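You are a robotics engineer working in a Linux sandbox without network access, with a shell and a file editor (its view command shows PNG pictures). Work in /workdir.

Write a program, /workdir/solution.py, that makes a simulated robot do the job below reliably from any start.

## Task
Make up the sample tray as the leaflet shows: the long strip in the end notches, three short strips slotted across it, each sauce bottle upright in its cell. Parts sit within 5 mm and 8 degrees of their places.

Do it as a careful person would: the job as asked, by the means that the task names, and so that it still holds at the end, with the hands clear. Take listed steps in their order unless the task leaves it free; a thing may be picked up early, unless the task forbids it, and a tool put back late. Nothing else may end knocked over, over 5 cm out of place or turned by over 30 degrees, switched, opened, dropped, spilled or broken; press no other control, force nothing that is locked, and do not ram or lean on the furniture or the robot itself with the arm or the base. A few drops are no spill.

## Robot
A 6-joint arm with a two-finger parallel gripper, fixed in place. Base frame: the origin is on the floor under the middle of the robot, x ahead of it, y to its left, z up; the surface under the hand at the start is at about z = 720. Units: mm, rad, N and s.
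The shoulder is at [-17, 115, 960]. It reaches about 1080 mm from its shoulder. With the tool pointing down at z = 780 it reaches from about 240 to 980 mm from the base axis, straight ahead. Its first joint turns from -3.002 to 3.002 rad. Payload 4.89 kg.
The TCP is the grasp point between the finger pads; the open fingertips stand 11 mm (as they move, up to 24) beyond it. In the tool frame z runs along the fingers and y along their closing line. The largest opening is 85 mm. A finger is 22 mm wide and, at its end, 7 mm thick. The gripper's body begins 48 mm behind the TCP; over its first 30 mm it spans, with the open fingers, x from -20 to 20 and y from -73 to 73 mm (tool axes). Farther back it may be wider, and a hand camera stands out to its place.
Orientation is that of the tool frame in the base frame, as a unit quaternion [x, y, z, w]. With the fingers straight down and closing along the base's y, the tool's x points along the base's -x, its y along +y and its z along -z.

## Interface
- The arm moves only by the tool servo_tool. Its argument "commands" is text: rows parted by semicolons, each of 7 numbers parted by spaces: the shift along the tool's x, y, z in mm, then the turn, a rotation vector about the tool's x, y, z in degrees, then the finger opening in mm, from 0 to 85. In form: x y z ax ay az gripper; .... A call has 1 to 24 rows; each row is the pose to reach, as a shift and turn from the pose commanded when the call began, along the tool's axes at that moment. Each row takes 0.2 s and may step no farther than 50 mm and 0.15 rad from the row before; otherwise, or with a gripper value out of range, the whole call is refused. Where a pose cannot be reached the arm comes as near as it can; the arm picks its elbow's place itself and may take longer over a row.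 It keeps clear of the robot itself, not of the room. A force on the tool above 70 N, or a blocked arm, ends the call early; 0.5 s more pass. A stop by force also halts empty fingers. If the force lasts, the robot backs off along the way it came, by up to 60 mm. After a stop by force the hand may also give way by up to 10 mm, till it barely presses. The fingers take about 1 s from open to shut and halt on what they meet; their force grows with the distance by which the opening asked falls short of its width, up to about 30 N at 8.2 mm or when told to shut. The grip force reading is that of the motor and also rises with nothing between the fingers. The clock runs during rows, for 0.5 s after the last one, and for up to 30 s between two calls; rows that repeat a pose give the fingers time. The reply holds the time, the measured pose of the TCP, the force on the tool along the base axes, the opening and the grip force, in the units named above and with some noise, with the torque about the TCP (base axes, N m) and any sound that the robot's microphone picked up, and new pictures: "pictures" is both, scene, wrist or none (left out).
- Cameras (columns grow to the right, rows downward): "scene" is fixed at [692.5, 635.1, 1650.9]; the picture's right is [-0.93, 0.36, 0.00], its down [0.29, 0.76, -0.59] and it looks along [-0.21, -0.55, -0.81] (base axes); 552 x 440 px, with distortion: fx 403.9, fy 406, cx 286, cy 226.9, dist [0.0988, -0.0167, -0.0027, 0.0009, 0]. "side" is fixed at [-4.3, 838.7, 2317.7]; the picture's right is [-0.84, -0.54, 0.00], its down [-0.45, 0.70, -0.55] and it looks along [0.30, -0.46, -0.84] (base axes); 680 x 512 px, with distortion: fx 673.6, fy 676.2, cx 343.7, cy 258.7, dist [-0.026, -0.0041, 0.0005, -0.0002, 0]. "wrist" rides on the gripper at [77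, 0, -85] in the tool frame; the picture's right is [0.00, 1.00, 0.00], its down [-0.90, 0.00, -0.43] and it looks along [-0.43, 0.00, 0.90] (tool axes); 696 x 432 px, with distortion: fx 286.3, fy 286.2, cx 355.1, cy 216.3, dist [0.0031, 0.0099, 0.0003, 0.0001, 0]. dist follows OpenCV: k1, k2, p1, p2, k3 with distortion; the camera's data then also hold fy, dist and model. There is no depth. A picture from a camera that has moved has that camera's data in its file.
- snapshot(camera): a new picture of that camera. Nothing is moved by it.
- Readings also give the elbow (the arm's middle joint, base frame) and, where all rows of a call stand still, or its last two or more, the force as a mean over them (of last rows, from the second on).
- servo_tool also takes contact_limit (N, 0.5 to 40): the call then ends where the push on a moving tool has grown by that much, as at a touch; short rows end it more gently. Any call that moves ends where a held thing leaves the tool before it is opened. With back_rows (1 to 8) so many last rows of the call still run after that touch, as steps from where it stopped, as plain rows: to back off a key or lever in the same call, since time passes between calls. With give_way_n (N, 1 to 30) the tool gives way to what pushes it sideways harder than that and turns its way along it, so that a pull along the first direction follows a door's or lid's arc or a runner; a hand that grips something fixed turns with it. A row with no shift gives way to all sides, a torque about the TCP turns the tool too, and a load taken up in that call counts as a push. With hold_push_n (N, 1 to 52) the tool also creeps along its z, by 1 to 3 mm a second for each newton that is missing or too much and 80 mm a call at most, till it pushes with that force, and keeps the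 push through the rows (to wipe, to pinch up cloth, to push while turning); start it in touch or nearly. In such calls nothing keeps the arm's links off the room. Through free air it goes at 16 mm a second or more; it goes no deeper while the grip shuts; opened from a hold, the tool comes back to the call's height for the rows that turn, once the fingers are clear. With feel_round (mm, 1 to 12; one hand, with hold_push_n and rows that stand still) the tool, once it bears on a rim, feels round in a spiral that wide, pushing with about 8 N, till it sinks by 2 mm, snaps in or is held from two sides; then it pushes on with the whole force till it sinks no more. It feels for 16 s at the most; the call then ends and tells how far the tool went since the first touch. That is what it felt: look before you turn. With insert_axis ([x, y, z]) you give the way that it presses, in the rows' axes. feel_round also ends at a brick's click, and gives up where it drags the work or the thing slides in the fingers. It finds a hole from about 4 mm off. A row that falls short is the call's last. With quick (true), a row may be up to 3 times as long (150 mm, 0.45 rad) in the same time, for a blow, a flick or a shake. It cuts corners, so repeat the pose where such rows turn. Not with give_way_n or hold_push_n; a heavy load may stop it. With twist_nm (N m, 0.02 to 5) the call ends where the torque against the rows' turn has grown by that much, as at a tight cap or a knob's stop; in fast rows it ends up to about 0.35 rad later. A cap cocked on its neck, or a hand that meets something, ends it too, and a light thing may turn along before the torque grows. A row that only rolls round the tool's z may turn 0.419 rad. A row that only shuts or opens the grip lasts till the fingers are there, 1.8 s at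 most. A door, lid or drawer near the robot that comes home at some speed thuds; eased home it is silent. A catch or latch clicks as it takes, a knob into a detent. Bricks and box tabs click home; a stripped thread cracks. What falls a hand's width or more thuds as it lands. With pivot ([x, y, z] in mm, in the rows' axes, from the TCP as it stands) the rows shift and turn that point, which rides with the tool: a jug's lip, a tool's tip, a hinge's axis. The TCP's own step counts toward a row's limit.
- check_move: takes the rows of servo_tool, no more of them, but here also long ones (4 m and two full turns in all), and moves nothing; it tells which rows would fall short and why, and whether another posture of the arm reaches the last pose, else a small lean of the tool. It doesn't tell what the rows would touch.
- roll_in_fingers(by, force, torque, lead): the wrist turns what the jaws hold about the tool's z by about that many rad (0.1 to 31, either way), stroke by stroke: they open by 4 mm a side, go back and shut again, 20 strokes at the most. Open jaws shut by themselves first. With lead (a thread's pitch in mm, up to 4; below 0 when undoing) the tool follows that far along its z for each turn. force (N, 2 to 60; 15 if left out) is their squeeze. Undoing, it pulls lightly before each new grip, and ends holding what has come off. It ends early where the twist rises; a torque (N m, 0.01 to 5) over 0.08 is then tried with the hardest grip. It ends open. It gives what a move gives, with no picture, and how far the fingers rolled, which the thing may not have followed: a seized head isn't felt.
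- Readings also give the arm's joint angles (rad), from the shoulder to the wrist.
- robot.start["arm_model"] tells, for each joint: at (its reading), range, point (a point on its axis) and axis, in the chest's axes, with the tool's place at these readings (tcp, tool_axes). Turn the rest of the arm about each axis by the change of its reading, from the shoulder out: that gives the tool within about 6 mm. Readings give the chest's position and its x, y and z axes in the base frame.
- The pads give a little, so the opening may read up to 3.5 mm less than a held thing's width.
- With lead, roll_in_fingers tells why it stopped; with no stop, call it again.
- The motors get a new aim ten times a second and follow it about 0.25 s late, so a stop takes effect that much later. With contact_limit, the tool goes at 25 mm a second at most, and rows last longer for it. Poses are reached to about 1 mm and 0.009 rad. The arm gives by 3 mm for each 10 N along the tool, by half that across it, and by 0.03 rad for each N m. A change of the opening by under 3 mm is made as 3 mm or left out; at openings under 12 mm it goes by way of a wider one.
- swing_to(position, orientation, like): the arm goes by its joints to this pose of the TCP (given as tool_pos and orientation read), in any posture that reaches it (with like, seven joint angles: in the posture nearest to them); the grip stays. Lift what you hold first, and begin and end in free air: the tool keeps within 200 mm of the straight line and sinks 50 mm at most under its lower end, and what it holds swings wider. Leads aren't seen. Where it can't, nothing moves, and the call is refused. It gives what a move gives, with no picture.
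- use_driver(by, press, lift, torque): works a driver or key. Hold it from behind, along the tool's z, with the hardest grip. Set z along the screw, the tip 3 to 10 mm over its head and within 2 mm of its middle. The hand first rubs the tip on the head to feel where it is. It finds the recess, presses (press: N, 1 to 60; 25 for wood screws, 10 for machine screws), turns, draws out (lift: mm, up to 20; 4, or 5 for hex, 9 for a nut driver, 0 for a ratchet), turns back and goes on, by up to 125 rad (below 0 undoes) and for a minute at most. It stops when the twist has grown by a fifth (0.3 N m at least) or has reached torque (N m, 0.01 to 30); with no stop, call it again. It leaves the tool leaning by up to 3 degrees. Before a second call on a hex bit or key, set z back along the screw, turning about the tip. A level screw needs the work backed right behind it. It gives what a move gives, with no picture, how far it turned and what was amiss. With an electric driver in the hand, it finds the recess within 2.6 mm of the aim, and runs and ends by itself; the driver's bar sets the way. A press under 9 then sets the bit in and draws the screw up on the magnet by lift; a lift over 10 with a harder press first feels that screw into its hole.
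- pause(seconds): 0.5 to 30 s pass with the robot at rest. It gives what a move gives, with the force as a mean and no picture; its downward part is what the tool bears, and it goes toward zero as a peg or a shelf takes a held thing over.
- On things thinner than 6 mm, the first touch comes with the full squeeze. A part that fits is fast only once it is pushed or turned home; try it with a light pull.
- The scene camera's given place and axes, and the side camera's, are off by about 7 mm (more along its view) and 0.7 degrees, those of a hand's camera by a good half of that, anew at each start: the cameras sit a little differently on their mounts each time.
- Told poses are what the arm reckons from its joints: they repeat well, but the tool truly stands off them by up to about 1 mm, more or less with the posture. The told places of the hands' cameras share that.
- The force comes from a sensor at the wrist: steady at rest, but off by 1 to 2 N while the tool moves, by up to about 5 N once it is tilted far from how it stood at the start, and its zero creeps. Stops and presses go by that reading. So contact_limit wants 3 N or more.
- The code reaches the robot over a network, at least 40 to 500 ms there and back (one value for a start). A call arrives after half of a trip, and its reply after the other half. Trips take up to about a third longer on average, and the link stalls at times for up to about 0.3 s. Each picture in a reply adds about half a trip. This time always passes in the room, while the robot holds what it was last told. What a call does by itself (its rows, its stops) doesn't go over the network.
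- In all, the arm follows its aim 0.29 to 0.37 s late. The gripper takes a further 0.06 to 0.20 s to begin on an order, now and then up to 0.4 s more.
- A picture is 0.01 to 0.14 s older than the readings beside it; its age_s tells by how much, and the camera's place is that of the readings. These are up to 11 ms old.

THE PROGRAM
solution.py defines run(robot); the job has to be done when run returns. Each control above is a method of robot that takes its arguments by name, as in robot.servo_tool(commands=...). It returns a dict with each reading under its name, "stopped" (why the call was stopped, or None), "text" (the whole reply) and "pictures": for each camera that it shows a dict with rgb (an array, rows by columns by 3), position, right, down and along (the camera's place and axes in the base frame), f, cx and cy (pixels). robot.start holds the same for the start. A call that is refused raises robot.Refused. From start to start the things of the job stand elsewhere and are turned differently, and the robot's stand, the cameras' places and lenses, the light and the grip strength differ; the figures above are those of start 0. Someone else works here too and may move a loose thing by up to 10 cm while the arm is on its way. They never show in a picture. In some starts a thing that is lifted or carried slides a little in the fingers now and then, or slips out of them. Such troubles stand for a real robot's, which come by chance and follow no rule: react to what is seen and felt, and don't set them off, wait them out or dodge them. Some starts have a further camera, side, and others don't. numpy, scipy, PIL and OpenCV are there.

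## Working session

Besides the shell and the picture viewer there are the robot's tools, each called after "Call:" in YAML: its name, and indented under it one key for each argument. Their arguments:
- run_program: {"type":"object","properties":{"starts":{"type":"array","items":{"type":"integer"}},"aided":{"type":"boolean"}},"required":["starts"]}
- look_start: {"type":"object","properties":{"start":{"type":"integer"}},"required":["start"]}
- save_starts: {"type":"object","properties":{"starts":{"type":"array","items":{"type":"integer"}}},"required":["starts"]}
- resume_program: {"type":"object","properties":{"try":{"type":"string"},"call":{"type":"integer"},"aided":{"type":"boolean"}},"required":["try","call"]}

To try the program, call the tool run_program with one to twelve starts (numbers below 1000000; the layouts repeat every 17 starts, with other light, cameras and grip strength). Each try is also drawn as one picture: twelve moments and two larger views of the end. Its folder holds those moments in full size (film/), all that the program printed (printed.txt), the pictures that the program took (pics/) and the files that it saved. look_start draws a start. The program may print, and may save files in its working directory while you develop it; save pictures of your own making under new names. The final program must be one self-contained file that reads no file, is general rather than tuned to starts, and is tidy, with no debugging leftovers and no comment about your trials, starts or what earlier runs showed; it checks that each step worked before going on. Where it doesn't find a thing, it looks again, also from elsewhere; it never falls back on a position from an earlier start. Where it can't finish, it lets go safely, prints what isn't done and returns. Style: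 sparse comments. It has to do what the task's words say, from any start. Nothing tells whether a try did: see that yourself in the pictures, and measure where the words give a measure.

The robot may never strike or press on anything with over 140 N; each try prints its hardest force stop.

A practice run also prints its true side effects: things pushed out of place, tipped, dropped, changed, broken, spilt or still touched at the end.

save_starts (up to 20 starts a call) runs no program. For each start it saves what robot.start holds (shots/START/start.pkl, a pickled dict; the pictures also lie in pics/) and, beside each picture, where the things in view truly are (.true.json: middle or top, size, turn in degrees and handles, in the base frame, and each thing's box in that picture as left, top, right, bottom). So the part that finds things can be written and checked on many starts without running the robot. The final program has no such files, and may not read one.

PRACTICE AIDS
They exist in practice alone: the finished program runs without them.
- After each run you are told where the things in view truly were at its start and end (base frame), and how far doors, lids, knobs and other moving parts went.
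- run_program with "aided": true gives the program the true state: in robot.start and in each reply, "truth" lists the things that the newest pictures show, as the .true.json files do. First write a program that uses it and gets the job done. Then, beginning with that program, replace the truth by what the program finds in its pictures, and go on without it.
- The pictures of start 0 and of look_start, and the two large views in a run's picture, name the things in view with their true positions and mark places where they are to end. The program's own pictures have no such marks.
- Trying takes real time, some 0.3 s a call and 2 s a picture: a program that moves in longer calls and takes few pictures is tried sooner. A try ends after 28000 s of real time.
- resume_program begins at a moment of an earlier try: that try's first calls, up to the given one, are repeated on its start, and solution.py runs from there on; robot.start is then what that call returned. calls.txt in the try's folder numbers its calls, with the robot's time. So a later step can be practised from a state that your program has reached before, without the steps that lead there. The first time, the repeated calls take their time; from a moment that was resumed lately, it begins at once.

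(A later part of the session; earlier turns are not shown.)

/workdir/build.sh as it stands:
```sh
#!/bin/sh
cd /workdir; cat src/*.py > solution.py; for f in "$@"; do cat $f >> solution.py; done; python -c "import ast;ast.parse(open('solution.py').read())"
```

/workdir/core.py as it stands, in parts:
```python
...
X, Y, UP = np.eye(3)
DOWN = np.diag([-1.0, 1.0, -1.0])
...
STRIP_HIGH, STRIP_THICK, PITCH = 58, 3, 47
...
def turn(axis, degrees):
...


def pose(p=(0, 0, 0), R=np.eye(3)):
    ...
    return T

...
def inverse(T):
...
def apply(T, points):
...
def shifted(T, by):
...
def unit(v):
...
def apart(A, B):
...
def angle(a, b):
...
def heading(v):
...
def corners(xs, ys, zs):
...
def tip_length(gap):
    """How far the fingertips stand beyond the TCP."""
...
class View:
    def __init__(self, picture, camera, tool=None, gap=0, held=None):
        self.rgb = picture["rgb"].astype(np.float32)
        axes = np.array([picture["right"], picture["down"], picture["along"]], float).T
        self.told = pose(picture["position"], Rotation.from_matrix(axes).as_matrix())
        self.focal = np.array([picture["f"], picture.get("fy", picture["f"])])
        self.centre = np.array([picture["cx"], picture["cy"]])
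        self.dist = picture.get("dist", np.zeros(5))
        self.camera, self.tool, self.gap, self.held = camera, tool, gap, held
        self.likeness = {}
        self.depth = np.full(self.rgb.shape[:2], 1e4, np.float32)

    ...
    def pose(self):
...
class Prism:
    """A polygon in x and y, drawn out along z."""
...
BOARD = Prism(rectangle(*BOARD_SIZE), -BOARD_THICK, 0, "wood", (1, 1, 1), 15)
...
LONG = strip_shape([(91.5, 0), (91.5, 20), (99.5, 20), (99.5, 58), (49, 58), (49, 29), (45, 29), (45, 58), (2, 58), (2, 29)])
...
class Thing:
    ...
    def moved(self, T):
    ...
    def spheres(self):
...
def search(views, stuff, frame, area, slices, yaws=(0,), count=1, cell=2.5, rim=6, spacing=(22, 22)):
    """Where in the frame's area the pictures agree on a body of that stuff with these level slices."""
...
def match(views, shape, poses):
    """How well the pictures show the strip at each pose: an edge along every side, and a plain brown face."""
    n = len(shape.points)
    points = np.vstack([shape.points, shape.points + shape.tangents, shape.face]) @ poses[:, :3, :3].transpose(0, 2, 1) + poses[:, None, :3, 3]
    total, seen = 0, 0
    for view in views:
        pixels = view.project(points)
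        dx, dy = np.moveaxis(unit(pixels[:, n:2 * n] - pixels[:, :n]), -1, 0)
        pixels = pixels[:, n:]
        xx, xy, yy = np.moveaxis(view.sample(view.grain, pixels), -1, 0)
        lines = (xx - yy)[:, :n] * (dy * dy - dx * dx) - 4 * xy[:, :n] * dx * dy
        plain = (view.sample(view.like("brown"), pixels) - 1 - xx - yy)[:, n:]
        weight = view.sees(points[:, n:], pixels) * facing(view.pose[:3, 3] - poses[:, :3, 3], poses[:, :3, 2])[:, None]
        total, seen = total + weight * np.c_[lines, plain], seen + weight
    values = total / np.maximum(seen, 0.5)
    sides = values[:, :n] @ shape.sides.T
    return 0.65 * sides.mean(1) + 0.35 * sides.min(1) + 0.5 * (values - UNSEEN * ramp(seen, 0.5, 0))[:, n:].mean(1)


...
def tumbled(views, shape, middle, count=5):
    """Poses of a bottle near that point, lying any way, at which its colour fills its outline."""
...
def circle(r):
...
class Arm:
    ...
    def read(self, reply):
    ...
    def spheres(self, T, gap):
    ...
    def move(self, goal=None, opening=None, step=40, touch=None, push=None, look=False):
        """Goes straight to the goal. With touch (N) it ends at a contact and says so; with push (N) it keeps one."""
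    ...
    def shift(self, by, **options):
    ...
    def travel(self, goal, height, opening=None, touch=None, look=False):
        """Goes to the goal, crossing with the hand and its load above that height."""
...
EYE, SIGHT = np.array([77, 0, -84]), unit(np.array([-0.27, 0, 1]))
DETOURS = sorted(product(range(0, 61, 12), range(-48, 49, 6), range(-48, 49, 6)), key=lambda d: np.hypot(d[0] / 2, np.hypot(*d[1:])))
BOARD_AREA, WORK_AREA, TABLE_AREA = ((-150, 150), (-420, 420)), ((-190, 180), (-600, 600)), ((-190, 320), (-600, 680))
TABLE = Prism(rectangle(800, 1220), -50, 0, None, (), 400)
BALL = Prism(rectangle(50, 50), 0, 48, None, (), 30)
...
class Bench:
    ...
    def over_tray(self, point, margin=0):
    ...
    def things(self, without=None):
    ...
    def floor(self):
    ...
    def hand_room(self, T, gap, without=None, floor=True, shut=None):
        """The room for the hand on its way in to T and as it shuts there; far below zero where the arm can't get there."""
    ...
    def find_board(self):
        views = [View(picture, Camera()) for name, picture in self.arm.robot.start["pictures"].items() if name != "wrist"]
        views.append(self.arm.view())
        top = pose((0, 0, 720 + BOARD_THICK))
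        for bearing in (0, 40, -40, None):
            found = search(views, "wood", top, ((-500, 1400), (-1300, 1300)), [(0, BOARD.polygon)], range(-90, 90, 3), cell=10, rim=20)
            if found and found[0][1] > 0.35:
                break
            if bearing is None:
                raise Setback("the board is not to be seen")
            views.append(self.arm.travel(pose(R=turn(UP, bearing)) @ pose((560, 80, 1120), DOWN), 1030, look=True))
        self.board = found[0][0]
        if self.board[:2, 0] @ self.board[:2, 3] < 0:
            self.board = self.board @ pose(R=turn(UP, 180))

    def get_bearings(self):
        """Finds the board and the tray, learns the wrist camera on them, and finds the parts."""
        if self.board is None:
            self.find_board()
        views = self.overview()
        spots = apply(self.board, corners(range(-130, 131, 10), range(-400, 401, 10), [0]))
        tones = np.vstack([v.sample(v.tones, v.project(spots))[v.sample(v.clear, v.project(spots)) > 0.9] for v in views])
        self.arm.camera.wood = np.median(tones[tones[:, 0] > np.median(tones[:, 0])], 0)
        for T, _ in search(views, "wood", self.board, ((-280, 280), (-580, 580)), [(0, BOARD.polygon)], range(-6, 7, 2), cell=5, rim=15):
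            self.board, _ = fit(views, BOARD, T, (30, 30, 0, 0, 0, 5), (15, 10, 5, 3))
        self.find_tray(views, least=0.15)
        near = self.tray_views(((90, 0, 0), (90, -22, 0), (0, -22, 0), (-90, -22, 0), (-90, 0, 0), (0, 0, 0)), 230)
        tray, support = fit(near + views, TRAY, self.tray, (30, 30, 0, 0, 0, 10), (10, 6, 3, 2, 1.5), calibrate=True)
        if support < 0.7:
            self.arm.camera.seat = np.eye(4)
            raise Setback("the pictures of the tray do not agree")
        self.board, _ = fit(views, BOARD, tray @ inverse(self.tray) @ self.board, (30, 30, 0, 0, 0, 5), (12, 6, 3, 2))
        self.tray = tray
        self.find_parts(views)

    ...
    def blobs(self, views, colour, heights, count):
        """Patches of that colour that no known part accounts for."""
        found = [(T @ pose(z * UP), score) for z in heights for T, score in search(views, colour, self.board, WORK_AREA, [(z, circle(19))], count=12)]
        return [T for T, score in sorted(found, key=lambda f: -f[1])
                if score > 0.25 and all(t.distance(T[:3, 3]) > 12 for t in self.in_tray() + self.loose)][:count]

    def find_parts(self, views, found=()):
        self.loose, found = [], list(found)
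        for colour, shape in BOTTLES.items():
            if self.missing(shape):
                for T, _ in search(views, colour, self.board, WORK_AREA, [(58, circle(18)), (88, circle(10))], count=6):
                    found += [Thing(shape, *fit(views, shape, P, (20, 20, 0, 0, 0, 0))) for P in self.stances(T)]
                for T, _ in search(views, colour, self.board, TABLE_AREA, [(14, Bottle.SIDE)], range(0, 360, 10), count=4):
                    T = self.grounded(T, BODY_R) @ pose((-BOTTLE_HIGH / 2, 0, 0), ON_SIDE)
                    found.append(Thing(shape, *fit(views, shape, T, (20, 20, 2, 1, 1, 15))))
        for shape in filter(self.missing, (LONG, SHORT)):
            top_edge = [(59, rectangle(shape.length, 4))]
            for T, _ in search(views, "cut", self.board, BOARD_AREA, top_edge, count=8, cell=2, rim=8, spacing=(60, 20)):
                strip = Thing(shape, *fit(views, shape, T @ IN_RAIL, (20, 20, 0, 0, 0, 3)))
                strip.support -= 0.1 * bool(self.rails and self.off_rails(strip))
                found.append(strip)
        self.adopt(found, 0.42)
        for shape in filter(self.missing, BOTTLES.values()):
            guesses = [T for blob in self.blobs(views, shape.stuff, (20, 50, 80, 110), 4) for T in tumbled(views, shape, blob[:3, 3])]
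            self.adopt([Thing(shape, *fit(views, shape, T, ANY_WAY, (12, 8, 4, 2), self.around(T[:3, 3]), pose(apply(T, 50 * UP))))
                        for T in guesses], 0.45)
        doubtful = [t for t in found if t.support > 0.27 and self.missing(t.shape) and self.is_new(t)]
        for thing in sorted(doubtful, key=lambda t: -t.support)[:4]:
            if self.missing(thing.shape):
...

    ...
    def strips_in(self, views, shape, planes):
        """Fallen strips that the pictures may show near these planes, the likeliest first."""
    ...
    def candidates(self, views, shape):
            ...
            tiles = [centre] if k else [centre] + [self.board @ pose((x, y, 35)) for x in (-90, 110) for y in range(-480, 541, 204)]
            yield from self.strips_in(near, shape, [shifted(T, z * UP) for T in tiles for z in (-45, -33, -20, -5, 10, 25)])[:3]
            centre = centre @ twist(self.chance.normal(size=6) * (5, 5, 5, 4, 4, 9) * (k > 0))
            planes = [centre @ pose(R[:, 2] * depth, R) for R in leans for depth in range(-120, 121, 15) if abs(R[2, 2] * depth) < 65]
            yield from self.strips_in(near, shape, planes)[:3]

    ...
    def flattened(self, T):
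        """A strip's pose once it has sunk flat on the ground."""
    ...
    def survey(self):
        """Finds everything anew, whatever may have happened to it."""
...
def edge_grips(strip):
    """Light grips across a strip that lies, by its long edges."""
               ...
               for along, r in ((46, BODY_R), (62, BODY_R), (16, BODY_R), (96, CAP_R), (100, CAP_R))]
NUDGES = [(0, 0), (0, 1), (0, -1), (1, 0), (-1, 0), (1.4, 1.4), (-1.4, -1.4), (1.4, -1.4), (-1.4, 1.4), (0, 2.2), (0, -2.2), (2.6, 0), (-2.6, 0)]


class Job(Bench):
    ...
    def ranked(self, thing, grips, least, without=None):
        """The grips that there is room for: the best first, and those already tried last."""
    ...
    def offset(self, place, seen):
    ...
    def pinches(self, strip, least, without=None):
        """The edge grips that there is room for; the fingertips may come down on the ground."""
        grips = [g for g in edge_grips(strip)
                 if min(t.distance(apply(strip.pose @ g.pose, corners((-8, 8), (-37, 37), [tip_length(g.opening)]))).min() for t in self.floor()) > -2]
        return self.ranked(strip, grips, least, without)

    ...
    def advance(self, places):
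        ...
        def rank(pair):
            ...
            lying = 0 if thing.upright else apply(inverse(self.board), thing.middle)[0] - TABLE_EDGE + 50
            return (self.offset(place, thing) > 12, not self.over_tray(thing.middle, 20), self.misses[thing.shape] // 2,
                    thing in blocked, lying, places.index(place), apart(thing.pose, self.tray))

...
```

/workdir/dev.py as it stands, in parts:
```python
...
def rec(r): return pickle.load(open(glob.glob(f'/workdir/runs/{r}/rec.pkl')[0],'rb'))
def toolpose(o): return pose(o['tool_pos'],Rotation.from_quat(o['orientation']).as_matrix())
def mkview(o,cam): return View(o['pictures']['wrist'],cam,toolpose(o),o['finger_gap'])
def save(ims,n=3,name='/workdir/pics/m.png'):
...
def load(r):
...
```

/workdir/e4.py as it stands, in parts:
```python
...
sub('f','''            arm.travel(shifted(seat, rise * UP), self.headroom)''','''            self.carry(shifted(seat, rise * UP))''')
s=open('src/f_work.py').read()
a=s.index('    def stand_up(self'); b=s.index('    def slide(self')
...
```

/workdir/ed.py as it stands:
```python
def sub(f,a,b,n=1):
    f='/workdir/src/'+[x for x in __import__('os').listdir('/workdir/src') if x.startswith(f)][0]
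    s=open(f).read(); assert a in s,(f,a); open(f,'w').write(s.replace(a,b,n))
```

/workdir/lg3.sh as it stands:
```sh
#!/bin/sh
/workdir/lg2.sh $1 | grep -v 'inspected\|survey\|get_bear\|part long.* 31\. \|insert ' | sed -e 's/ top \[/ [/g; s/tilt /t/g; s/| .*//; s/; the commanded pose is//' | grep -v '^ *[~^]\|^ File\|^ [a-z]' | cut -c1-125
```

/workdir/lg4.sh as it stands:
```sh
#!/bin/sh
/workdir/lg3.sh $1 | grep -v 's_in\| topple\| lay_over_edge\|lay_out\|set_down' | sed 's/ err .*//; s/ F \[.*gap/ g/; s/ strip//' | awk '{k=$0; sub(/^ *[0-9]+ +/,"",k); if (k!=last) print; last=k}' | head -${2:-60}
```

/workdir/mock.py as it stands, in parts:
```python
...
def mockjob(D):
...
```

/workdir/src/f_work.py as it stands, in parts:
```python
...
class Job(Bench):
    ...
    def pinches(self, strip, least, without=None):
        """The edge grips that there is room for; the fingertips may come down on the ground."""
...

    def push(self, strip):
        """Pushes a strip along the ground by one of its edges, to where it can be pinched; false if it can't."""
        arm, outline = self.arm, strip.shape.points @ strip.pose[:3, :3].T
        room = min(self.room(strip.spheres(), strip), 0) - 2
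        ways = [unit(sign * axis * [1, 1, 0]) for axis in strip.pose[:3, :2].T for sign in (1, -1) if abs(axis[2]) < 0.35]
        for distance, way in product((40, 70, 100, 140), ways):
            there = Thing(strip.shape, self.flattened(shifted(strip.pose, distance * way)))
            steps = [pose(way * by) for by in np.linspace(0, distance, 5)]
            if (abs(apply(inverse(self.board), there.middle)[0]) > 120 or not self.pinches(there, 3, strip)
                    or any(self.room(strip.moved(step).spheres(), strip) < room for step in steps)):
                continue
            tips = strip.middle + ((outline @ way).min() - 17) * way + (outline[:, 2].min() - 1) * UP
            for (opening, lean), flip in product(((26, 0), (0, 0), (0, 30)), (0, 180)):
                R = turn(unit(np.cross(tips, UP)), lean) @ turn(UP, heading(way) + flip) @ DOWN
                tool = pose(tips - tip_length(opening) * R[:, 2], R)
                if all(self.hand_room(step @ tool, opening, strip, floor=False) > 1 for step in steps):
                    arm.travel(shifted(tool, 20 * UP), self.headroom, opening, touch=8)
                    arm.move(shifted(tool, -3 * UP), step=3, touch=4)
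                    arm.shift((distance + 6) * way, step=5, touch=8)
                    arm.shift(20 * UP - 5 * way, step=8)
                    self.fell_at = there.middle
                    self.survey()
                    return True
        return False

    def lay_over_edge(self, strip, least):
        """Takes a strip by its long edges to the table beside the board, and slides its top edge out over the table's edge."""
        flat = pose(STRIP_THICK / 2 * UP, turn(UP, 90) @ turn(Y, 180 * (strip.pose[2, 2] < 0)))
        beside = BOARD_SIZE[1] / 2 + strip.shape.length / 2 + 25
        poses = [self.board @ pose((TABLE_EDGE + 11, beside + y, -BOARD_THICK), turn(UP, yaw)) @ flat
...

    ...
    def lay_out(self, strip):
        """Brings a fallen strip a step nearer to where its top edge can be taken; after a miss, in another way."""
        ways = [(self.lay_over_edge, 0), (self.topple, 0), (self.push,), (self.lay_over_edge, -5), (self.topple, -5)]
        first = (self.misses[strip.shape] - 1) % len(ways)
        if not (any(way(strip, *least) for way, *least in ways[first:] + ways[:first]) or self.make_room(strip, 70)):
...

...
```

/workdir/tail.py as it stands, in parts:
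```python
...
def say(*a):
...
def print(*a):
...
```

```bash
cd /workdir && ./lg4.sh 029_start16 120; ls runs | tail -12
```

```text
 14 take long [ -9.9 235.2 31. ] s=0.67
 25 stop row 19 touch tcp [25. -0.1 58.8] g 2.8
 32 take short [-39.8 285. 31. ] s=0.64
 38 FORCED ['sho [-10 125 1] t90']
 39 stop forced drop tcp [ 19.1 80.6 140.7] g 0.0
 39 PRINT forced drop
 58 examined short [ -8.5 125.7 1.5] [ 3 -100 0] s=0.29
 61 take short [-40. 335.3 31. ] s=0.58
 68 FORCED ['sho [ 10 267 15] t90']
 69 stop forced drop tcp [ 30.6 218.6 110.9] g 0.0
 69 PRINT forced drop
 93 examined short [ 10.8 266.9 17.3] [ -6 -100 3] s=0.33
 96 take short [-40. 385. 31.] s=0.59
116 examined short [ 10.9 266.8 17.2] [ -7 -100 3] s=0.32
116 grip open 68 along 16 toolz [ 0. -0. -10.]
116 take short [ 10.9 266.8 17.2] [ -7 -100 3] s=0.32
121 stop row 4: the held thing left the tool tcp [ 49.2 264.4 59.9] g 56.4
146 examined short [ 9.9 267. 16.4] [ -10 -100 1] s=0.32
152 examined short [ 10. 267.2 16.5] [ -10 -100 1] s=0.32
152 push short [ 10. 267.2 16.5] [ -10 -100 1] s=0.32
156 stop row 4 touch tcp [ 12.8 305.2 34.3] g 26.0
177 examined short [ 9.3 264. 16.7] [-11 -99 0] s=0.30
183 examined short [ 9.5 263.7 16.1] [-10 -99 -1] s=0.31
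183 push short [ 9.5 263.7 16.1] [-10 -99 -1] s=0.31
211 examined short [ -9.1 123.4 1.5] [ 1 -100 0] s=0.29
217 examined short [ -9.1 123.8 1.5] [ 2 -100 0] s=0.29
217 grip open 68 along 16 toolz [ -0. 0. -10.]
217 take short [ -9.1 123.8 1.5] [ 2 -100 0] s=0.29
220 stop row 14 touch tcp [-45.7 123.1 17.6] g 68.0
227 stop row 10 touch tcp [-81.8 523. 8.8] g 58.0
237 examined short [-163.3 490.9 -10.5] [-88 -47 0] s=0.53
237 grip open 28 along 0 toolz [9. 5. 0.]
237 take short [-163.3 490.9 -10.5] [-88 -47 0] s=0.53
248 stop row 13 touch tcp [-3.8 -1.6 97.8] g 2.8
251 stop row 9 touch tcp [-3.3 -0.6 72.3] g 2.8
253 press_home short
255 stop row 12 touch tcp [48.5 -1.1 86.6] g 0.0
258 stop row 12 touch tcp [ 4.5 -1.3 86.6] g 0.0
261 PRINT no short is to be seen
280 examined short [ 0.4 225.1 16. ] [-25 -97 1] s=0.29
286 examined short [ 0.4 225.3 16.3] [-25 -97 2] s=0.29
286 grip open 68 along 16 toolz [ -0. -0. -10.]
286 take short [ 0.4 225.3 16.3] [-25 -97 2] s=0.29
294 stop row 10 touch tcp [-69.2 500.5 8.7] g 58.0
304 examined short [-163.6 491. -10.5] [-88 -47 0] s=0.52
304 grip open 28 along 0 toolz [9. 5. 0.]
304 take short [-163.6 491. -10.5] [-88 -47 0] s=0.52
309 PRINT the fingers missed the short
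332 examined short [-106.2 520.7 -10.5] [-89 -46 0] s=0.54
339 examined short [-106.3 520.8 -10.5] [-89 -46 0] s=0.54
339 push short [-106.3 520.8 -10.5] [-89 -46 0] s=0.54
342 stop row 8 touch tcp [-134.3 575.9 13.2] g 26.0
365 examined short [-88.2 485.1 -10.5] [-89 -46 0] s=0.53
372 examined short [-88. 485.1 -10.5] [-89 -46 0] s=0.55
372 push short [-88. 485.1 -10.5] [-89 -46 0] s=0.55
375 stop row 5 touch tcp [-59. 431.4 24.9] g 26.4
402 examined short [-88.2 485.1 -10.5] [-89 -46 0] s=0.54
409 examined short [-88.1 485. -10.5] [-89 -46 0] s=0.53
409 grip open 68 along 16 toolz [ -0. 0. -10.]
409 take short [-88.1 485. -10.5] [-89 -46 0] s=0.53
412 stop row 14 touch tcp [-86.9 486. 6.2] g 68.4
418 stop row 10 touch tcp [-63.8 490.2 8.6] g 58.0
428 examined short [-160.7 488.6 -10.5] [-89 -46 0] s=0.53
428 grip open 28 along 0 toolz [9. 5. 0.]
428 take short [-160.7 488.6 -10.5] [-89 -46 0] s=0.53
449 PRINT done early
449 cpu 126 t 1111 mem 509
026_start5
026_start8
027_start10
027_start11
027_start16
027_start32
027_start7
028_start7
029_start10
029_start16
029_start32
029_start7
```

```bash
cd /workdir && cat calls.py; python calls.py 029_start16 238 243; python calls.py 029_start16 305 310; python calls.py 029_start16 429 434
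```

```text
from dev import *
D=pickle.load(open(f'runs/{sys.argv[1]}/rec.pkl','rb')); R=D['rec']; B=inverse(D['board'])
for i in range(int(sys.argv[2]),int(sys.argv[3])):
    tag,k,o=R[i]; T=toolpose(o)
    print(i,tag[-14:],apply(B,T[:3,3]).round(1),'z',(B[:3,:3]@T[:3,2]).round(2),'x',(B[:3,:3]@T[:3,0]).round(1),'g',o['finger_gap'],o['grip_force'],o['force'],o['torque'],(o['stopped'] or '')[8:40])
238 take [-254.2  475.6  216.6] z [ 0.88  0.47 -0.01] x [-0.5  0.9  0. ] g 27.6 0.1 [-0.8, -0.1, -1.9] [0.07, -0.31, -0.11] 
239 take [-253.9  476.   -10.4] z [ 0.88  0.47 -0.  ] x [-0.5  0.9 -0. ] g 27.6 0.1 [-1.2, -0.4, -2.5] [0.08, -0.37, -0.09] 
240 take [-210.   499.6  -10.6] z [ 0.88  0.47 -0.  ] x [-0.5  0.9 -0. ] g 27.6 0.1 [-1.3, -0.3, -2.5] [0.08, -0.38, -0.11] 
241 take [-209.6  499.9   -9.2] z [ 0.88  0.47 -0.  ] x [-0.5  0.9 -0. ] g 2.8 29.7 [-0.9, -0.2, -0.1] [0.1, -0.5, -0.13] 
242 take [-210.2  499.8   19.7] z [ 0.88  0.47 -0.01] x [-0.5  0.9  0. ] g 2.8 29.5 [-1.2, 0.5, -2.8] [0.11, -0.4, -0.22] 
305 take [-254.7  476.2  215.7] z [0.88 0.47 0.  ] x [ 0.5 -0.9 -0. ] g 28.4 0.1 [-0.8, -0.3, -2.3] [0.08, -0.36, -0.09] 
306 take [-254.3  476.9  -10.3] z [0.88 0.47 0.  ] x [ 0.5 -0.9 -0. ] g 28.4 0.0 [-0.5, -0.1, -1.6] [0.02, -0.27, -0.09] 
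307 take [-209.1  500.2  -10.4] z [0.88 0.47 0.  ] x [ 0.5 -0.9 -0. ] g 28.4 0.2 [-1.1, -0.4, -2.6] [0.09, -0.4, -0.09] 
308 take [-209.1  500.2  -10.3] z [0.88 0.47 0.  ] x [ 0.5 -0.9 -0. ] g 0.0 25.4 [-1.2, -0.1, -2.8] [0.1, -0.42, -0.14] 
309  [-209.1  500.2  -10.3] z [0.88 0.47 0.  ] x [ 0.5 -0.9 -0. ] g 10.0 0.1 [-1.3, -0.7, -2.6] [0.09, -0.4, -0.07] 
429 take [-250.9  476.8  216.9] z [ 0.89  0.46 -0.  ] x [-0.5  0.9 -0. ] g 28.4 0.0 [-0.5, 0.3, -1.7] [0.05, -0.27, -0.16] 
430 take [-250.3  475.9  -10. ] z [0.89 0.46 0.  ] x [-0.5  0.9 -0. ] g 28.4 0.1 [-0.7, 0.1, -1.1] [0.0, -0.2, -0.13] 
431 take [-206.3  498.8  -10. ] z [ 0.89  0.46 -0.  ] x [-0.5  0.9 -0. ] g 28.4 0.0 [-0.9, -0.2, -2.0] [0.04, -0.31, -0.12] 
432 take [-206.4  499.8   -9.4] z [0.89 0.46 0.  ] x [-0.5  0.9 -0. ] g 2.8 29.8 [-0.8, -0.1, 0.4] [0.12, -0.38, -0.12] 
433 take [-206.5  499.4   19.8] z [ 0.89  0.46 -0.  ] x [-0.5  0.9 -0. ] g 2.8 30.0 [-0.2, 0.0, -2.5] [0.09, -0.37, -0.1] 
```

```bash
cd /workdir && cat > /tmp/p1.py <<'EOF'
import re
s=open('src/f_work.py').read()
a=s.index('    def push(self, strip):'); b=s.index('    def lay_over_edge')
s=s[:a]+'''    def push(self, strip):
        """Pushes a strip along the ground by one of its edges, to where it can be pinched; false if it can't."""
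        arm, flat = self.arm, apart(self.flattened(strip.pose), strip.pose) < 1
        room = min(self.room(strip.spheres(), strip, flat), 0) - 2
        halves = (strip.pose[:3, :2] * (strip.shape.length, STRIP_HIGH)).T / 2
        for distance, to_edge in product((40, 70, 100, 140), (*halves, *-halves)):
            way = -unit(to_edge * [1, 1, 0])
            there = Thing(strip.shape, self.flattened(shifted(strip.pose, distance * way)))
            steps = [pose(way * by) for by in np.linspace(0, distance, 5)]
            if (angle(way, -to_edge) > 20 or abs(apply(inverse(self.board), there.middle)[0]) > 120
                    or not self.pinches(there, 3, strip)
                    or any(self.room(strip.moved(step).spheres(), strip, flat) < room for step in steps)):
                continue
            tips = strip.middle + to_edge - 17 * way - 4 * UP
            for (opening, lean), flip in product(((26, 0), (0, 0), (0, 30)), (0, 180)):
                R = turn(unit(np.cross(tips, UP)), lean) @ turn(UP, heading(way) + flip) @ DOWN
                tool = pose(tips - tip_length(opening) * R[:, 2], R)
                if (self.hand_room(tool, opening, strip) > -4 - lean / 6
                        and all(self.hand_room(step @ tool, opening, strip, floor=False) > 1 for step in steps)):
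                    arm.travel(shifted(tool, 23 * UP), self.headroom, opening, touch=8)
                    arm.move(tool, step=3, touch=4)
                    arm.shift((distance + 6) * way, step=5, touch=8)
                    arm.shift(20 * UP - 5 * way, step=8)
                    self.fell_at = there.middle
                    self.survey()
                    return True
        return False

'''+s[b:]
s=s.replace("first = (self.misses[strip.shape] - 1) % len(ways)","first = (self.misses[strip.shape] - 1) // 2 % len(ways)").replace("after a miss, in another way","after misses, in another way")
open('src/f_work.py','w').write(s)
EOF
python /tmp/p1.py; cat > t39.py <<'EOF'
from mock import *
D=load('029_start7'); j=mockjob(D); j.find_parts([D['V'][i] for i in list(D['V'])[1:6]]); RA=j.rails; print(D['board'][:3,3],heading(D['board'][:3,0]))
j.loose=[t for t in j.loose if t.shape is not LONG]
y=unit(np.array([66,75,-4.]))
for sz in (1,-1):
    x=unit(np.cross(y,UP)); x=unit(x+0.057*UP); z=np.cross(x,y); x=np.cross(y,z)
    t=Thing(LONG,j.board@pose((-60.6,477.5,-2.3),np.c_[x,y,z]@turn(Y,90-90*sz))); j.loose.append(t)
    print(j.room(t.spheres(),t), j.pinches(t,0))
    j.arm.robot.T=j.arm.aim=j.arm.tool=j.board@pose((0,0,250),DOWN)
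    print(j.push(t), j.fell_at is not None and apply(inverse(j.board),j.fell_at), apply(inverse(j.board),j.arm.aim[:3,3]), j.arm.aim[:3,2]); j.loose.remove(t)
EOF
python t39.py; timeout 500 python t37.py 40 029_start7 029_start16
```

```text
[775.11 181.96 732.  ] 0.03852203529094571
-0.8280630815559107 []Traceback (most recent call last):
  File "/workdir/t39.py", line 10, in <module>
    print(j.push(t), j.fell_at is not None and apply(inverse(j.board),j.fell_at), apply(inverse(j.board),j.arm.aim[:3,3]), j.arm.aim[:3,2]); j.loose.remove(t)
          ~~~~~~^^^
  File "core.py", line 1373, in push
    room = min(self.room(strip.spheres(), strip, flat), 0) - 2
               ~~~~~~~~~^^^^^^^^^^^^^^^^^^^^^^^^^^^^^^
  File "core.py", line 796, in room
    things = self.things(without) + floor * self.floor()
                                    ~~~~~~^~~~~~~~~~~~~~
TypeError: can't multiply sequence by non-int of type 'numpy.bool'
Traceback (most recent call last):
  File "/workdir/t37.py", line 23, in <module>
    if f(): res=name; break
       ~^^
  File "/workdir/t37.py", line 22, in <lambda>
    for name,f in (('edge',lambda:j.lay_over_edge(t,0)),('push',lambda:j.push(t)),('edge-5',lambda:j.lay_over_edge(t,-5)),('room',lambda:j.make_room(t,70))):
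                                                                       ~~~~~~^^^
  File "core.py", line 1373, in push
    room = min(self.room(strip.spheres(), strip, flat), 0) - 2
               ~~~~~~~~~^^^^^^^^^^^^^^^^^^^^^^^^^^^^^^
  File "core.py", line 796, in room
    things = self.things(without) + floor * self.floor()
                                    ~~~~~~^~~~~~~~~~~~~~
TypeError: can't multiply sequence by non-int of type 'numpy.bool'
```

```bash
cd /workdir && python - <<'EOF'
from ed import sub
sub('e',"things = self.things(without) + floor * self.floor()","things = self.things(without) + (self.floor() if floor else [])")
EOF
python t39.py; timeout 550 python t37.py 40 029_start7 029_start16
```

```text
[775.11 181.96 732.  ] 0.03852203529094571
-0.8280630815559107 []
False False [ -0.  -0. 250.] [-0.  0. -1.]
-0.8280630815559107 []
False False [ -0.  -0. 250.] [-0.  0. -1.]
029_start7 [775. 182.] {'none': 4, 'edge': 25, 'push': 10, 'edge-5': 1} ['noneS[110 490 -11] y-67', 'noneS[ 75 386   1] y-79', 'noneS[ -2 478 -11] y-151', 'edge-5S[-24 261  15] y82', 'noneS[ 93 399   1] y-83']
029_start16 [726. 132.] {'edge': 37, 'edge-5': 1, 'none': 2} ['edge-5S[-72 357  16] y-97', 'noneS[102 505 -10] y3', 'noneS[ 54 478 -10] y121']
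```

```bash
cd /workdir && ./build.sh && (python -m pyflakes solution.py 2>&1 | head); awk 'length>132{print FILENAME":"FNR": "length}' src/*.py | tr '\n' ' '; python - <<'EOF'
import re,ast
s=open('/workdir/solution.py').read()
t=ast.parse(s)
names=set()
for n in ast.walk(t):
    if isinstance(n,(ast.FunctionDef,ast.ClassDef)): names.add(n.name)
    if isinstance(n,ast.Name) and isinstance(n.ctx,ast.Store): names.add(n.id)
    if isinstance(n,ast.Attribute) and isinstance(n.ctx,ast.Store): names.add(n.attr)
    if isinstance(n,ast.alias): names.add((n.asname or n.name).split('.')[-1])
    if isinstance(n,ast.arg): names.add(n.arg)
print([n for n in names if len(re.findall(r'\b'+n+r'\b',s))<2])
EOF
```

```text
python3.13: No module named pyflakes
src/c_shapes.py:337: 143 src/e_job.py:6: 133 src/e_job.py:109: 136 src/e_job.py:181: 135 src/e_job.py:199: 137 src/e_job.py:251: 150 src/e_job.py:272: 134 src/e_job.py:316: 134 src/f_work.py:52: 145 src/f_work.py:268: 151 []
```

Call:
run_program:
  starts: [210,211,212,213]

```text
start 210: the program ran to its end; ended at 494 s after 262 calls; force stops 0; side effects: none; picture: runs/030_start210/film.png
truly, at the start (base frame, mm): long divider strip middle [715.0, 367.0, 763.0], turned 0.0 degrees; short divider strip middle [685.0, 417.0, 763.0], turned 0.0 degrees; short divider strip middle [685.0, 467.0, 763.0], turned 0.0 degrees; short divider strip middle [685.0, 517.0, 763.0], turned 0.0 degrees; red sauce bottle middle [780.0, -79.0, 794.0], turned 71.0 degrees; yellow sauce bottle middle [620.0, -138.0, 794.0], turned -90.0 degrees; green sauce bottle middle [688.0, -379.0, 740.0], turned -180.0 degrees; white sauce bottle middle [713.0, -35.0, 794.0], turned 47.0 degrees; red sauce bottle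 middle [684.0, -212.0, 794.0], turned -69.0 degrees; yellow sauce bottle middle [646.0, -64.0, 794.0], turned -2.0 degrees; green sauce bottle middle [701.0, -126.0, 794.0], turned 74.0 degrees; white sauce bottle middle [599.0, 63.0, 794.0], turned -105.0 degrees
truly, at the end (base frame, mm): long divider strip middle [751.0, 132.0, 765.0], turned 90.0 degrees; short divider strip middle [751.0, 86.0, 765.0], turned 0.0 degrees; short divider strip middle [751.0, 133.0, 765.0], turned 0.0 degrees; short divider strip middle [751.0, 180.0, 765.0], turned 0.0 degrees; red sauce bottle middle [774.0, 203.0, 798.0], turned 73.0 degrees; yellow sauce bottle middle [727.0, 109.0, 798.0], turned -90.0 degrees; green sauce bottle middle [727.0, 156.0, 798.0], turned 79.0 degrees; white sauce bottle middle [727.0, 203.0, 798.0], turned 46.0 degrees; red sauce bottle middle [728.0, 62.0, 798.0], turned -72.0 degrees; yellow sauce bottle middle [774.0, 156.0, 798.0], turned -2.0 degrees; green sauce bottle middle [773.0, 109.0, 798.0], turned 75.0 degrees; white sauce bottle middle [774.0, 63.0, 798.0], turned -105.0 degrees; white sample tray middle [751.0, 133.0, 753.0], turned -90.0 degrees; bottle work board middle [725.0, 132.0, 733.0], turned -90.0 degrees; sample tray leaflet middle [1056.0, 67.0, 853.0], turned -74.0 degrees; rubber ball middle [810.0, -218.0, 754.0], turned -90.0 degrees
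truly, parts that move: lid left corner tab turns from 85 (shut) to 0 (open) degrees: -0 at the start, -0 to -0 on the way, -0 at the end; lid left corner tab turns from 85 (shut) to 0 (open) degrees: -0 at the start, -0 to -0 on the way, -0 at the end
The tray is made up.

start 211: the program ran to its end; ended at 561 s after 290 calls; force stops 0; side effects: none; picture: runs/030_start211/film.png
truly, at the start (base frame, mm): long divider strip middle [765.0, 417.0, 763.0], turned 0.0 degrees; short divider strip middle [735.0, 467.0, 763.0], turned 0.0 degrees; short divider strip middle [735.0, 517.0, 763.0], turned 0.0 degrees; short divider strip middle [735.0, 567.0, 763.0], turned 0.0 degrees; red sauce bottle middle [840.0, -8.0, 794.0], turned -90.0 degrees; yellow sauce bottle middle [636.0, -86.0, 794.0], turned -26.0 degrees; green sauce bottle middle [647.0, -216.0, 794.0], turned 33.0 degrees; white sauce bottle middle [638.0, 14.0, 794.0], turned 104.0 degrees; red sauce bottle middle [784.0, -308.0, 740.0], turned -3.0 degrees; yellow sauce bottle middle [840.0, -88.0, 794.0], turned -90.0 degrees; green sauce bottle middle [713.0, -112.0, 794.0], turned 82.0 degrees; white sauce bottle middle [702.0, 61.0, 794.0], turned 83.0 degrees; white sample tray middle [800.0, 182.0, 753.0], turned -90.0 degrees; bottle work board middle [775.0, 182.0, 733.0], turned -90.0 degrees; rubber ball middle [860.0, -168.0, 754.0], turned -90.0 degrees
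truly, at the end (base frame, mm): long divider strip middle [801.0, 182.0, 765.0], turned -90.0 degrees; short divider strip middle [801.0, 135.0, 765.0], turned -1.0 degrees; short divider strip middle [801.0, 182.0, 765.0], turned -2.0 degrees; short divider strip middle [801.0, 229.0, 765.0], turned 0.0 degrees; red sauce bottle middle [824.0, 253.0, 798.0], turned -90.0 degrees; yellow sauce bottle middle [777.0, 158.0, 798.0], turned -25.0 degrees; green sauce bottle middle [777.0, 206.0, 798.0], turned 33.0 degrees; white sauce bottle middle [777.0, 252.0, 798.0], turned 105.0 degrees; red sauce bottle middle [777.0, 112.0, 798.0], turned 64.0 degrees; yellow sauce bottle middle [825.0, 206.0, 798.0], turned -121.0 degrees; green sauce bottle middle [823.0, 158.0, 798.0], turned 81.0 degrees; white sauce bottle middle [824.0, 111.0, 798.0], turned 81.0 degrees; white sample tray middle [801.0, 182.0, 753.0], turned -90.0 degrees; bottle work board middle [775.0, 182.0, 733.0], turned -90.0 degrees; rubber ball middle [860.0, -168.0, 754.0], turned -90.0 degrees; sample tray leaflet middle [1154.0, 314.0, 853.0], turned -77.0 degrees
truly, parts that move: lid left corner tab turns from 85 (shut) to 0 (open) degrees: -0 at the start, -0 to -0 on the way, -0 at the end; lid left corner tab turns from 85 (shut) to 0 (open) degrees: -0 at the start, -0 to -0 on the way, -0 at the end; lid left corner tab turns from 85 (shut) to 0 (open) degrees: -0 at the start, -0 to -0 on the way, -0 at the end
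The tray is made up.

start 212: the program ran to its end; ended at 531 s after 235 calls; force stops 0; side effects: none; picture: runs/030_start212/film.png
truly, at the start (base frame, mm): long divider strip middle [715.0, 367.0, 763.0], turned 0.0 degrees; short divider strip middle [685.0, 417.0, 763.0], turned 0.0 degrees; short divider strip middle [685.0, 467.0, 763.0], turned 0.0 degrees; short divider strip middle [685.0, 517.0, 763.0], turned 0.0 degrees; red sauce bottle middle [705.0, -61.0, 794.0], turned -23.0 degrees; yellow sauce bottle middle [620.0, -138.0, 794.0], turned -90.0 degrees; green sauce bottle middle [646.0, -246.0, 794.0], turned -132.0 degrees; white sauce bottle middle [641.0, 88.0, 794.0], turned 6.0 degrees; red sauce bottle middle [675.0, -317.0, 782.0], turned 122.0 degrees; yellow sauce bottle middle [781.0, -146.0, 794.0], turned 96.0 degrees; green sauce bottle middle [716.0, -188.0, 794.0], turned -61.0 degrees; white sauce bottle middle [795.0, -6.0, 794.0], turned -134.0 degrees; rubber ball middle [810.0, -218.0, 754.0], turned -90.0 degrees; white sample tray middle [750.0, 132.0, 753.0], turned -90.0 degrees; bottle work board middle [725.0, 132.0, 733.0], turned -90.0 degrees
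truly, at the end (base frame, mm): long divider strip middle [750.0, 132.0, 765.0], turned 90.0 degrees; short divider strip middle [750.0, 85.0, 765.0], turned 0.0 degrees; short divider strip middle [751.0, 133.0, 765.0], turned 1.0 degrees; short divider strip middle [750.0, 179.0, 765.0], turned 0.0 degrees; red sauce bottle middle [774.0, 203.0, 798.0], turned -22.0 degrees; yellow sauce bottle middle [727.0, 109.0, 798.0], turned -90.0 degrees; green sauce bottle middle [726.0, 155.0, 798.0], turned -134.0 degrees; white sauce bottle middle [774.0, 62.0, 798.0], turned 7.0 degrees; red sauce bottle middle [727.0, 60.0, 798.0], turned 121.0 degrees; yellow sauce bottle middle [773.0, 155.0, 798.0], turned 97.0 degrees; green sauce bottle middle [774.0, 111.0, 798.0], turned -61.0 degrees; white sauce bottle middle [727.0, 203.0, 798.0], turned -134.0 degrees; white sample tray middle [750.0, 132.0, 753.0], turned -90.0 degrees; bottle work board middle [725.0, 132.0, 733.0], turned -90.0 degrees; sample tray leaflet middle [1037.0, 208.0, 853.0], turned -101.0 degrees; rubber ball middle [810.0, -218.0, 754.0], turned -90.0 degrees
truly, parts that move: lid left corner tab turns from 85 (shut) to 0 (open) degrees: -0 at the start, -0 to -0 on the way, -0 at the end; lid left corner tab turns from 85 (shut) to 0 (open) degrees: -0 at the start, -0 to -0 on the way, -0 at the end; lid left corner tab turns from 85 (shut) to 0 (open) degrees: -0 at the start, -0 to -0 on the way, -0 at the end
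The tray is made up.

start 213: the program ran to its end; ended at 621 s after 261 calls; force stops 0; side effects: none; picture: runs/030_start213/film.png
truly, at the start (base frame, mm): long divider strip middle [615.0, 367.0, 763.0], turned 0.0 degrees; short divider strip middle [585.0, 417.0, 763.0], turned 0.0 degrees; short divider strip middle [585.0, 467.0, 763.0], turned 0.0 degrees; short divider strip middle [585.0, 517.0, 763.0], turned 0.0 degrees; red sauce bottle middle [495.0, 141.0, 794.0], turned 91.0 degrees; yellow sauce bottle middle [488.0, -147.0, 794.0], turned 8.0 degrees; green sauce bottle middle [554.0, -227.0, 794.0], turned -115.0 degrees; white sauce bottle middle [504.0, 71.0, 794.0], turned -164.0 degrees; red sauce bottle middle [644.0, -246.0, 794.0], turned -19.0 degrees; yellow sauce bottle middle [706.0, -52.0, 794.0], turned 30.0 degrees; green sauce bottle middle [591.0, -122.0, 794.0], turned -166.0 degrees; white sauce bottle middle [557.0, -358.0, 740.0], turned 4.0 degrees; rubber ball middle [710.0, -218.0, 754.0], turned -90.0 degrees
truly, at the end (base frame, mm): long divider strip middle [650.0, 131.0, 765.0], turned 90.0 degrees; short divider strip middle [650.0, 85.0, 765.0], turned -1.0 degrees; short divider strip middle [650.0, 132.0, 765.0], turned 0.0 degrees; short divider strip middle [650.0, 178.0, 765.0], turned 0.0 degrees; red sauce bottle middle [674.0, 202.0, 798.0], turned 91.0 degrees; yellow sauce bottle middle [625.0, 108.0, 798.0], turned 9.0 degrees; green sauce bottle middle [626.0, 156.0, 798.0], turned -115.0 degrees; white sauce bottle middle [674.0, 61.0, 798.0], turned -165.0 degrees; red sauce bottle middle [626.0, 61.0, 798.0], turned -17.0 degrees; yellow sauce bottle middle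 [673.0, 155.0, 798.0], turned 29.0 degrees; green sauce bottle middle [673.0, 108.0, 798.0], turned -166.0 degrees; white sauce bottle middle [627.0, 202.0, 798.0], turned 159.0 degrees; white sample tray middle [650.0, 132.0, 753.0], turned -90.0 degrees; bottle work board middle [625.0, 132.0, 733.0], turned -90.0 degrees; rubber ball middle [710.0, -218.0, 754.0], turned -90.0 degrees; sample tray leaflet middle [1006.0, 169.0, 853.0], turned -80.0 degrees
truly, parts that move: lid left corner tab turns from 85 (shut) to 0 (open) degrees: -0 at the start, -0 to -0 on the way, -0 at the end; lid left corner tab turns from 85 (shut) to 0 (open) degrees: -0 at the start, -0 to -0 on the way, -0 at the end
The tray is made up.
```

```bash
cd /workdir && ls shots | tr '\n' ' '; ls shots/1 shots/1/pics; ls runs/030_start210 runs/030_start210/film; ls runs/030_start210/pics | wc -l; ls runs/030_start210/pics | head -8; ls runs | sed 's/.*start//' | awk '{print $1%17}' | sort -n | uniq -c | tr '\n' ' ' | tr -s ' '
```

```text
0 1 10 11 12 13 14 15 16 2 3 4 5 6 7 8 9 shots/1:
pics
start.pkl

shots/1/pics:
000_scene.json
000_scene.png
000_scene.true.json
000_side.json
000_side.png
000_side.true.json
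000_wrist.json
000_wrist.png
000_wrist.true.json
runs/030_start210:
calls.txt
film
film.png
pics
printed.txt
solution.py

runs/030_start210/film:
00_0s.png
01_25s.png
02_53s.png
03_72s.png
04_100s.png
05_128s.png
06_168s.png
07_210s.png
08_273s.png
09_321s.png
10_399s.png
11_494s.png
132
000_scene.json
000_scene.png
000_side.json
000_side.png
000_wrist.json
000_wrist.png
001_wrist.json
001_wrist.png
 8 0 8 1 11 2 10 3 9 4 7 5 2 6 8 7 10 8 4 9 4 10 2 11 5 12 2 13 8 14 4 15 5 16 
```

```bash
cd /workdir && cat > t40.py <<'EOF'
from dev import *
import json,os
ims=[]
for L in range(17):
    tr=[t for f in glob.glob(f'shots/{L}/pics/*.true.json') for t in (lambda d:d if isinstance(d,list) else d.get('things',d.get('truth',[])))(json.load(open(f))) if 'leaflet' in t['name']]
    runs=[r for r in sorted(glob.glob('runs/*')) if int(r.split('start')[1])%17==L and os.path.exists(r+'/rec.pkl')]
    best=None
    for r in runs[::-1][:4]:
        try: R=pickle.load(open(r+'/rec.pkl','rb')); R=R['rec'] if isinstance(R,dict) else R
        except Exception: continue
        tt=tr or [t for x in R for t in (x[-1].get('truth') or []) if 'leaflet' in t['name']]
        if not tt: continue
        c=np.array(tt[0]['centre']); yaw=tt[0]['yaw']
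        for x in R:
            p=(x[-1].get('pictures') or {}).get('wrist')
            if p is None: continue
            rgb=p['rgb'] if p['rgb'].ndim==3 else None
            ax=np.array([p['right'],p['down'],p['along']]); 
            Rl=turn(UP,yaw); P=c+np.array([[-210,-90,-125],[210,-90,-125],[210,90,125],[-210,90,125]])@Rl.T
            q=(P-p['position'])@ax.T; uv=q[:,:2]/np.maximum(q[:,2:],1)*p['f']+[p['cx'],p['cy']]
            g=np.array([[a,b] for a in np.linspace(0,1,6) for b in np.linspace(0,1,6)])
            G=P[0]+g[:,:1]*(P[1]-P[0])+g[:,1:]*(P[3]-P[0]); Q=(G-p['position'])@ax.T; U=Q[:,:2]/np.maximum(Q[:,2:],1)*p['f']+[p['cx'],p['cy']]
            sc=np.mean((U[:,0]>0)&(U[:,0]<696)&(U[:,1]>0)&(U[:,1]<432)&(Q[:,2]>0))
            if q[:,2].min()>20 and (best is None or sc>best[0]): best=(sc,p,uv)
    if best is None: ims.append(np.zeros((130,180,3))); continue
    sc,p,uv=best; rgb=p['rgb'] if p['rgb'].ndim==3 else cv2.imdecode(p['rgb'],1)
    H=cv2.getPerspectiveTransform(np.float32(uv),np.float32([[0,130],[180,130],[180,0],[0,0]]))
    im=cv2.warpPerspective(rgb,H,(180,130)); cv2.putText(im,str(L),(2,14),0,.5,(255,0,0)); ims.append(im)
save(ims,6)
EOF
timeout 550 python t40.py
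```

```text
(no output)
```

View /workdir/pics/m.png

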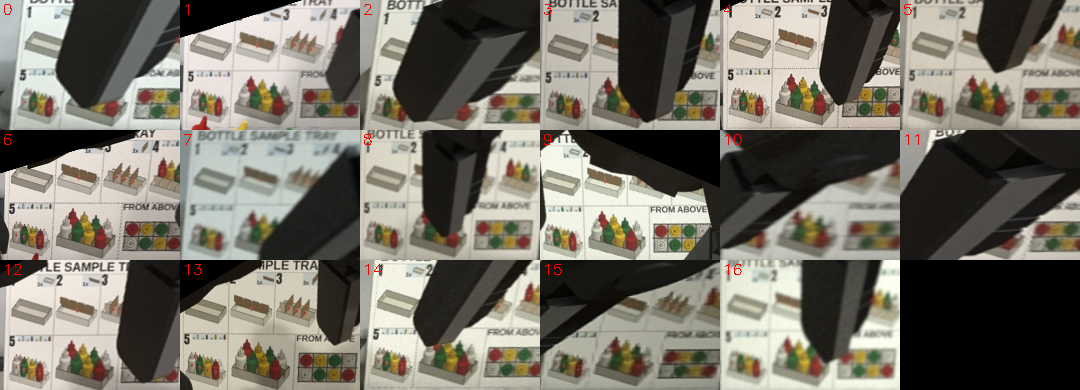

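```bash
cd /workdir && cp -r src src_v30 && python - <<'EOF'
from ed import sub
sub('f',"""            return (self.offset(place, thing) > 12, not self.over_tray(thing.middle, 20), self.misses[thing.shape] // 2,
                    thing in blocked, lying, places.index(place), apart(thing.pose, self.tray))""",
"""            front_row = place.pose[0, 3] < 0
            return (self.offset(place, thing) > 12, not self.over_tray(thing.middle, 20), self.misses[thing.shape] // 2,
                    thing in blocked, front_row, lying, places.index(place), apart(thing.pose, self.tray))""")
sub('c',"""    points = np.vstack([shape.points, shape.points + shape.tangents, shape.face]) @ poses[:, :3, :3].transpose(0, 2, 1) + poses[:, None, :3, 3]
""","""    points = np.vstack([shape.points, shape.points + shape.tangents, shape.face])
    points = points @ poses[:, :3, :3].transpose(0, 2, 1) + poses[:, None, :3, 3]
""")
sub('e',"""DETOURS = sorted(product(range(0, 61, 12), range(-48, 49, 6), range(-48, 49, 6)), key=lambda d: np.hypot(d[0] / 2, np.hypot(*d[1:])))""",
"""DETOURS = sorted(product(range(0, 61, 12), range(-48, 49, 6), range(-48, 49, 6)),
                 key=lambda d: np.hypot(d[0] / 2, np.hypot(*d[1:])))""")
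sub('e',"""\"\"\"Level legs in place of the straight way, each as its end point, that keep low, pass over little and shun the table's edge.\"\"\"""",
"""\"\"\"The end points of level legs that keep low, pass over little and shun the table's edge.\"\"\"""")
sub('e',"""            found = search(views, "wood", top, ((-500, 1400), (-1300, 1300)), [(0, BOARD.polygon)], range(-90, 90, 3), cell=10, rim=20)""",
"""            found = search(views, "wood", top, ROOM_AREA, [(0, BOARD.polygon)], range(-90, 90, 3), cell=10, rim=20)""")
sub('e',"""        for T, _ in search(views, "wood", self.board, ((-280, 280), (-580, 580)), [(0, BOARD.polygon)], range(-6, 7, 2), cell=5, rim=15):""",
"""        area = (-280, 280), (-580, 580)
        for T, _ in search(views, "wood", self.board, area, [(0, BOARD.polygon)], range(-6, 7, 2), cell=5, rim=15):""")
sub('e',"""TABLE = Prism(""","""ROOM_AREA = (-500, 1400), (-1300, 1300)
TABLE = Prism(""")
sub('e',"""        found = [(T @ pose(z * UP), score) for z in heights for T, score in search(views, colour, self.board, WORK_AREA, [(z, circle(19))], count=12)]""",
"""        found = [(T @ pose(z * UP), score) for z in heights
                 for T, score in search(views, colour, self.board, WORK_AREA, [(z, circle(19))], count=12)]""")
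sub('e',"""            guesses = [T for blob in self.blobs(views, shape.stuff, (20, 50, 80, 110), 4) for T in tumbled(views, shape, blob[:3, 3])]""",
"""            blobs = self.blobs(views, shape.stuff, (20, 50, 80, 110), 4)
            guesses = [T for blob in blobs for T in tumbled(views, shape, blob[:3, 3])]""")
sub('e',"""            yield from self.strips_in(near, shape, [shifted(T, z * UP) for T in tiles for z in (-45, -33, -20, -5, 10, 25)])[:3]
""","""            planes = [shifted(T, z * UP) for T in tiles for z in (-45, -33, -20, -5, 10, 25)]
            yield from self.strips_in(near, shape, planes)[:3]
""")
sub('e',"""            planes = [centre @ pose(R[:, 2] * depth, R) for R in leans for depth in range(-120, 121, 15) if abs(R[2, 2] * depth) < 65]""",
"""            planes = [centre @ pose(R[:, 2] * by, R) for R in leans for by in range(-120, 121, 15) if abs(R[2, 2] * by) < 65]""")
sub('f',"""(1.4, -1.4), (-1.4, 1.4), (0, 2.2),""","""(1.4, -1.4), (-1.4, 1.4),
          (0, 2.2),""")
sub('f',"""        grips = [g for g in edge_grips(strip)
                 if min(t.distance(apply(strip.pose @ g.pose, corners((-8, 8), (-37, 37), [tip_length(g.opening)]))).min() for t in self.floor()) > -2]
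        return self.ranked(strip, grips, least, without)""",
"""        def lands(grip):
            tips = apply(strip.pose @ grip.pose, corners((-8, 8), (-37, 37), [tip_length(grip.opening)]))
            return min(t.distance(tips).min() for t in self.floor()) > -2

        return self.ranked(strip, filter(lands, edge_grips(strip)), least, without)""")
EOF
cat > moved.py <<'EOF'

_take0 = Job.take
_mv = dict(n=0)
def _take(self, thing, grip):
    rng = _mv.setdefault('rng', np.random.default_rng(int(np.sum(list(self.arm.robot.start['pictures'].values())[-1]['rgb'][::7, ::7]))))
    if thing.upright and _mv['n'] < 5 and rng.random() < 0.45:
        for _ in range(20):
            a, d = rng.uniform(0, 6.3), rng.choice([6, 10, 14, 20, 30, 60])
            t = thing.moved(pose((d * np.cos(a), d * np.sin(a), 0)))
            if self.hand_room(t.pose @ grip.pose, grip.opening, thing) > 3:
                _mv['n'] += 1; say('MOVED', thing.name, (t.pose @ grip.pose)[:3, :2].T @ (t.middle - thing.middle)); thing.pose = t.pose
                break
    return _take0(self, thing, grip)
Job.take = _take
EOF
./build.sh tail.py moved.py; awk 'length>132{print FILENAME":"FNR": "length}' src/*.py | tr '\n' ' '; python mock.py 020_start14 | tail -3
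```

```text
green bottle at [ -21. -499.    8.] open 57 along 45 room 2.4 toolz [-0.  -0.2 -1. ] | -20,-481@20 -24,-228@20 -24,-228@25 | room 47 reach 1 wall 28 t 0.3
green bottle at [ -25. -245.   20.] open 57 along 50 room 2.3 toolz [-0.   0.7 -0.7] | -24,-232@91 -21,-244@65 -21,-244@24 | room 70 reach 1 wall 51 t 0.2
green bottle at [ -25. -245.   62.] open 48 along 109 room 85.9 toolz [-0.  0. -1.] | -37,-209@20 -64,23@19 -64,23@85 1,23@85 1,23@85 1,23@85 1,25@0 1,22@0 1,23@0 | room 8 reach 1 wall 195 t 0.4
```

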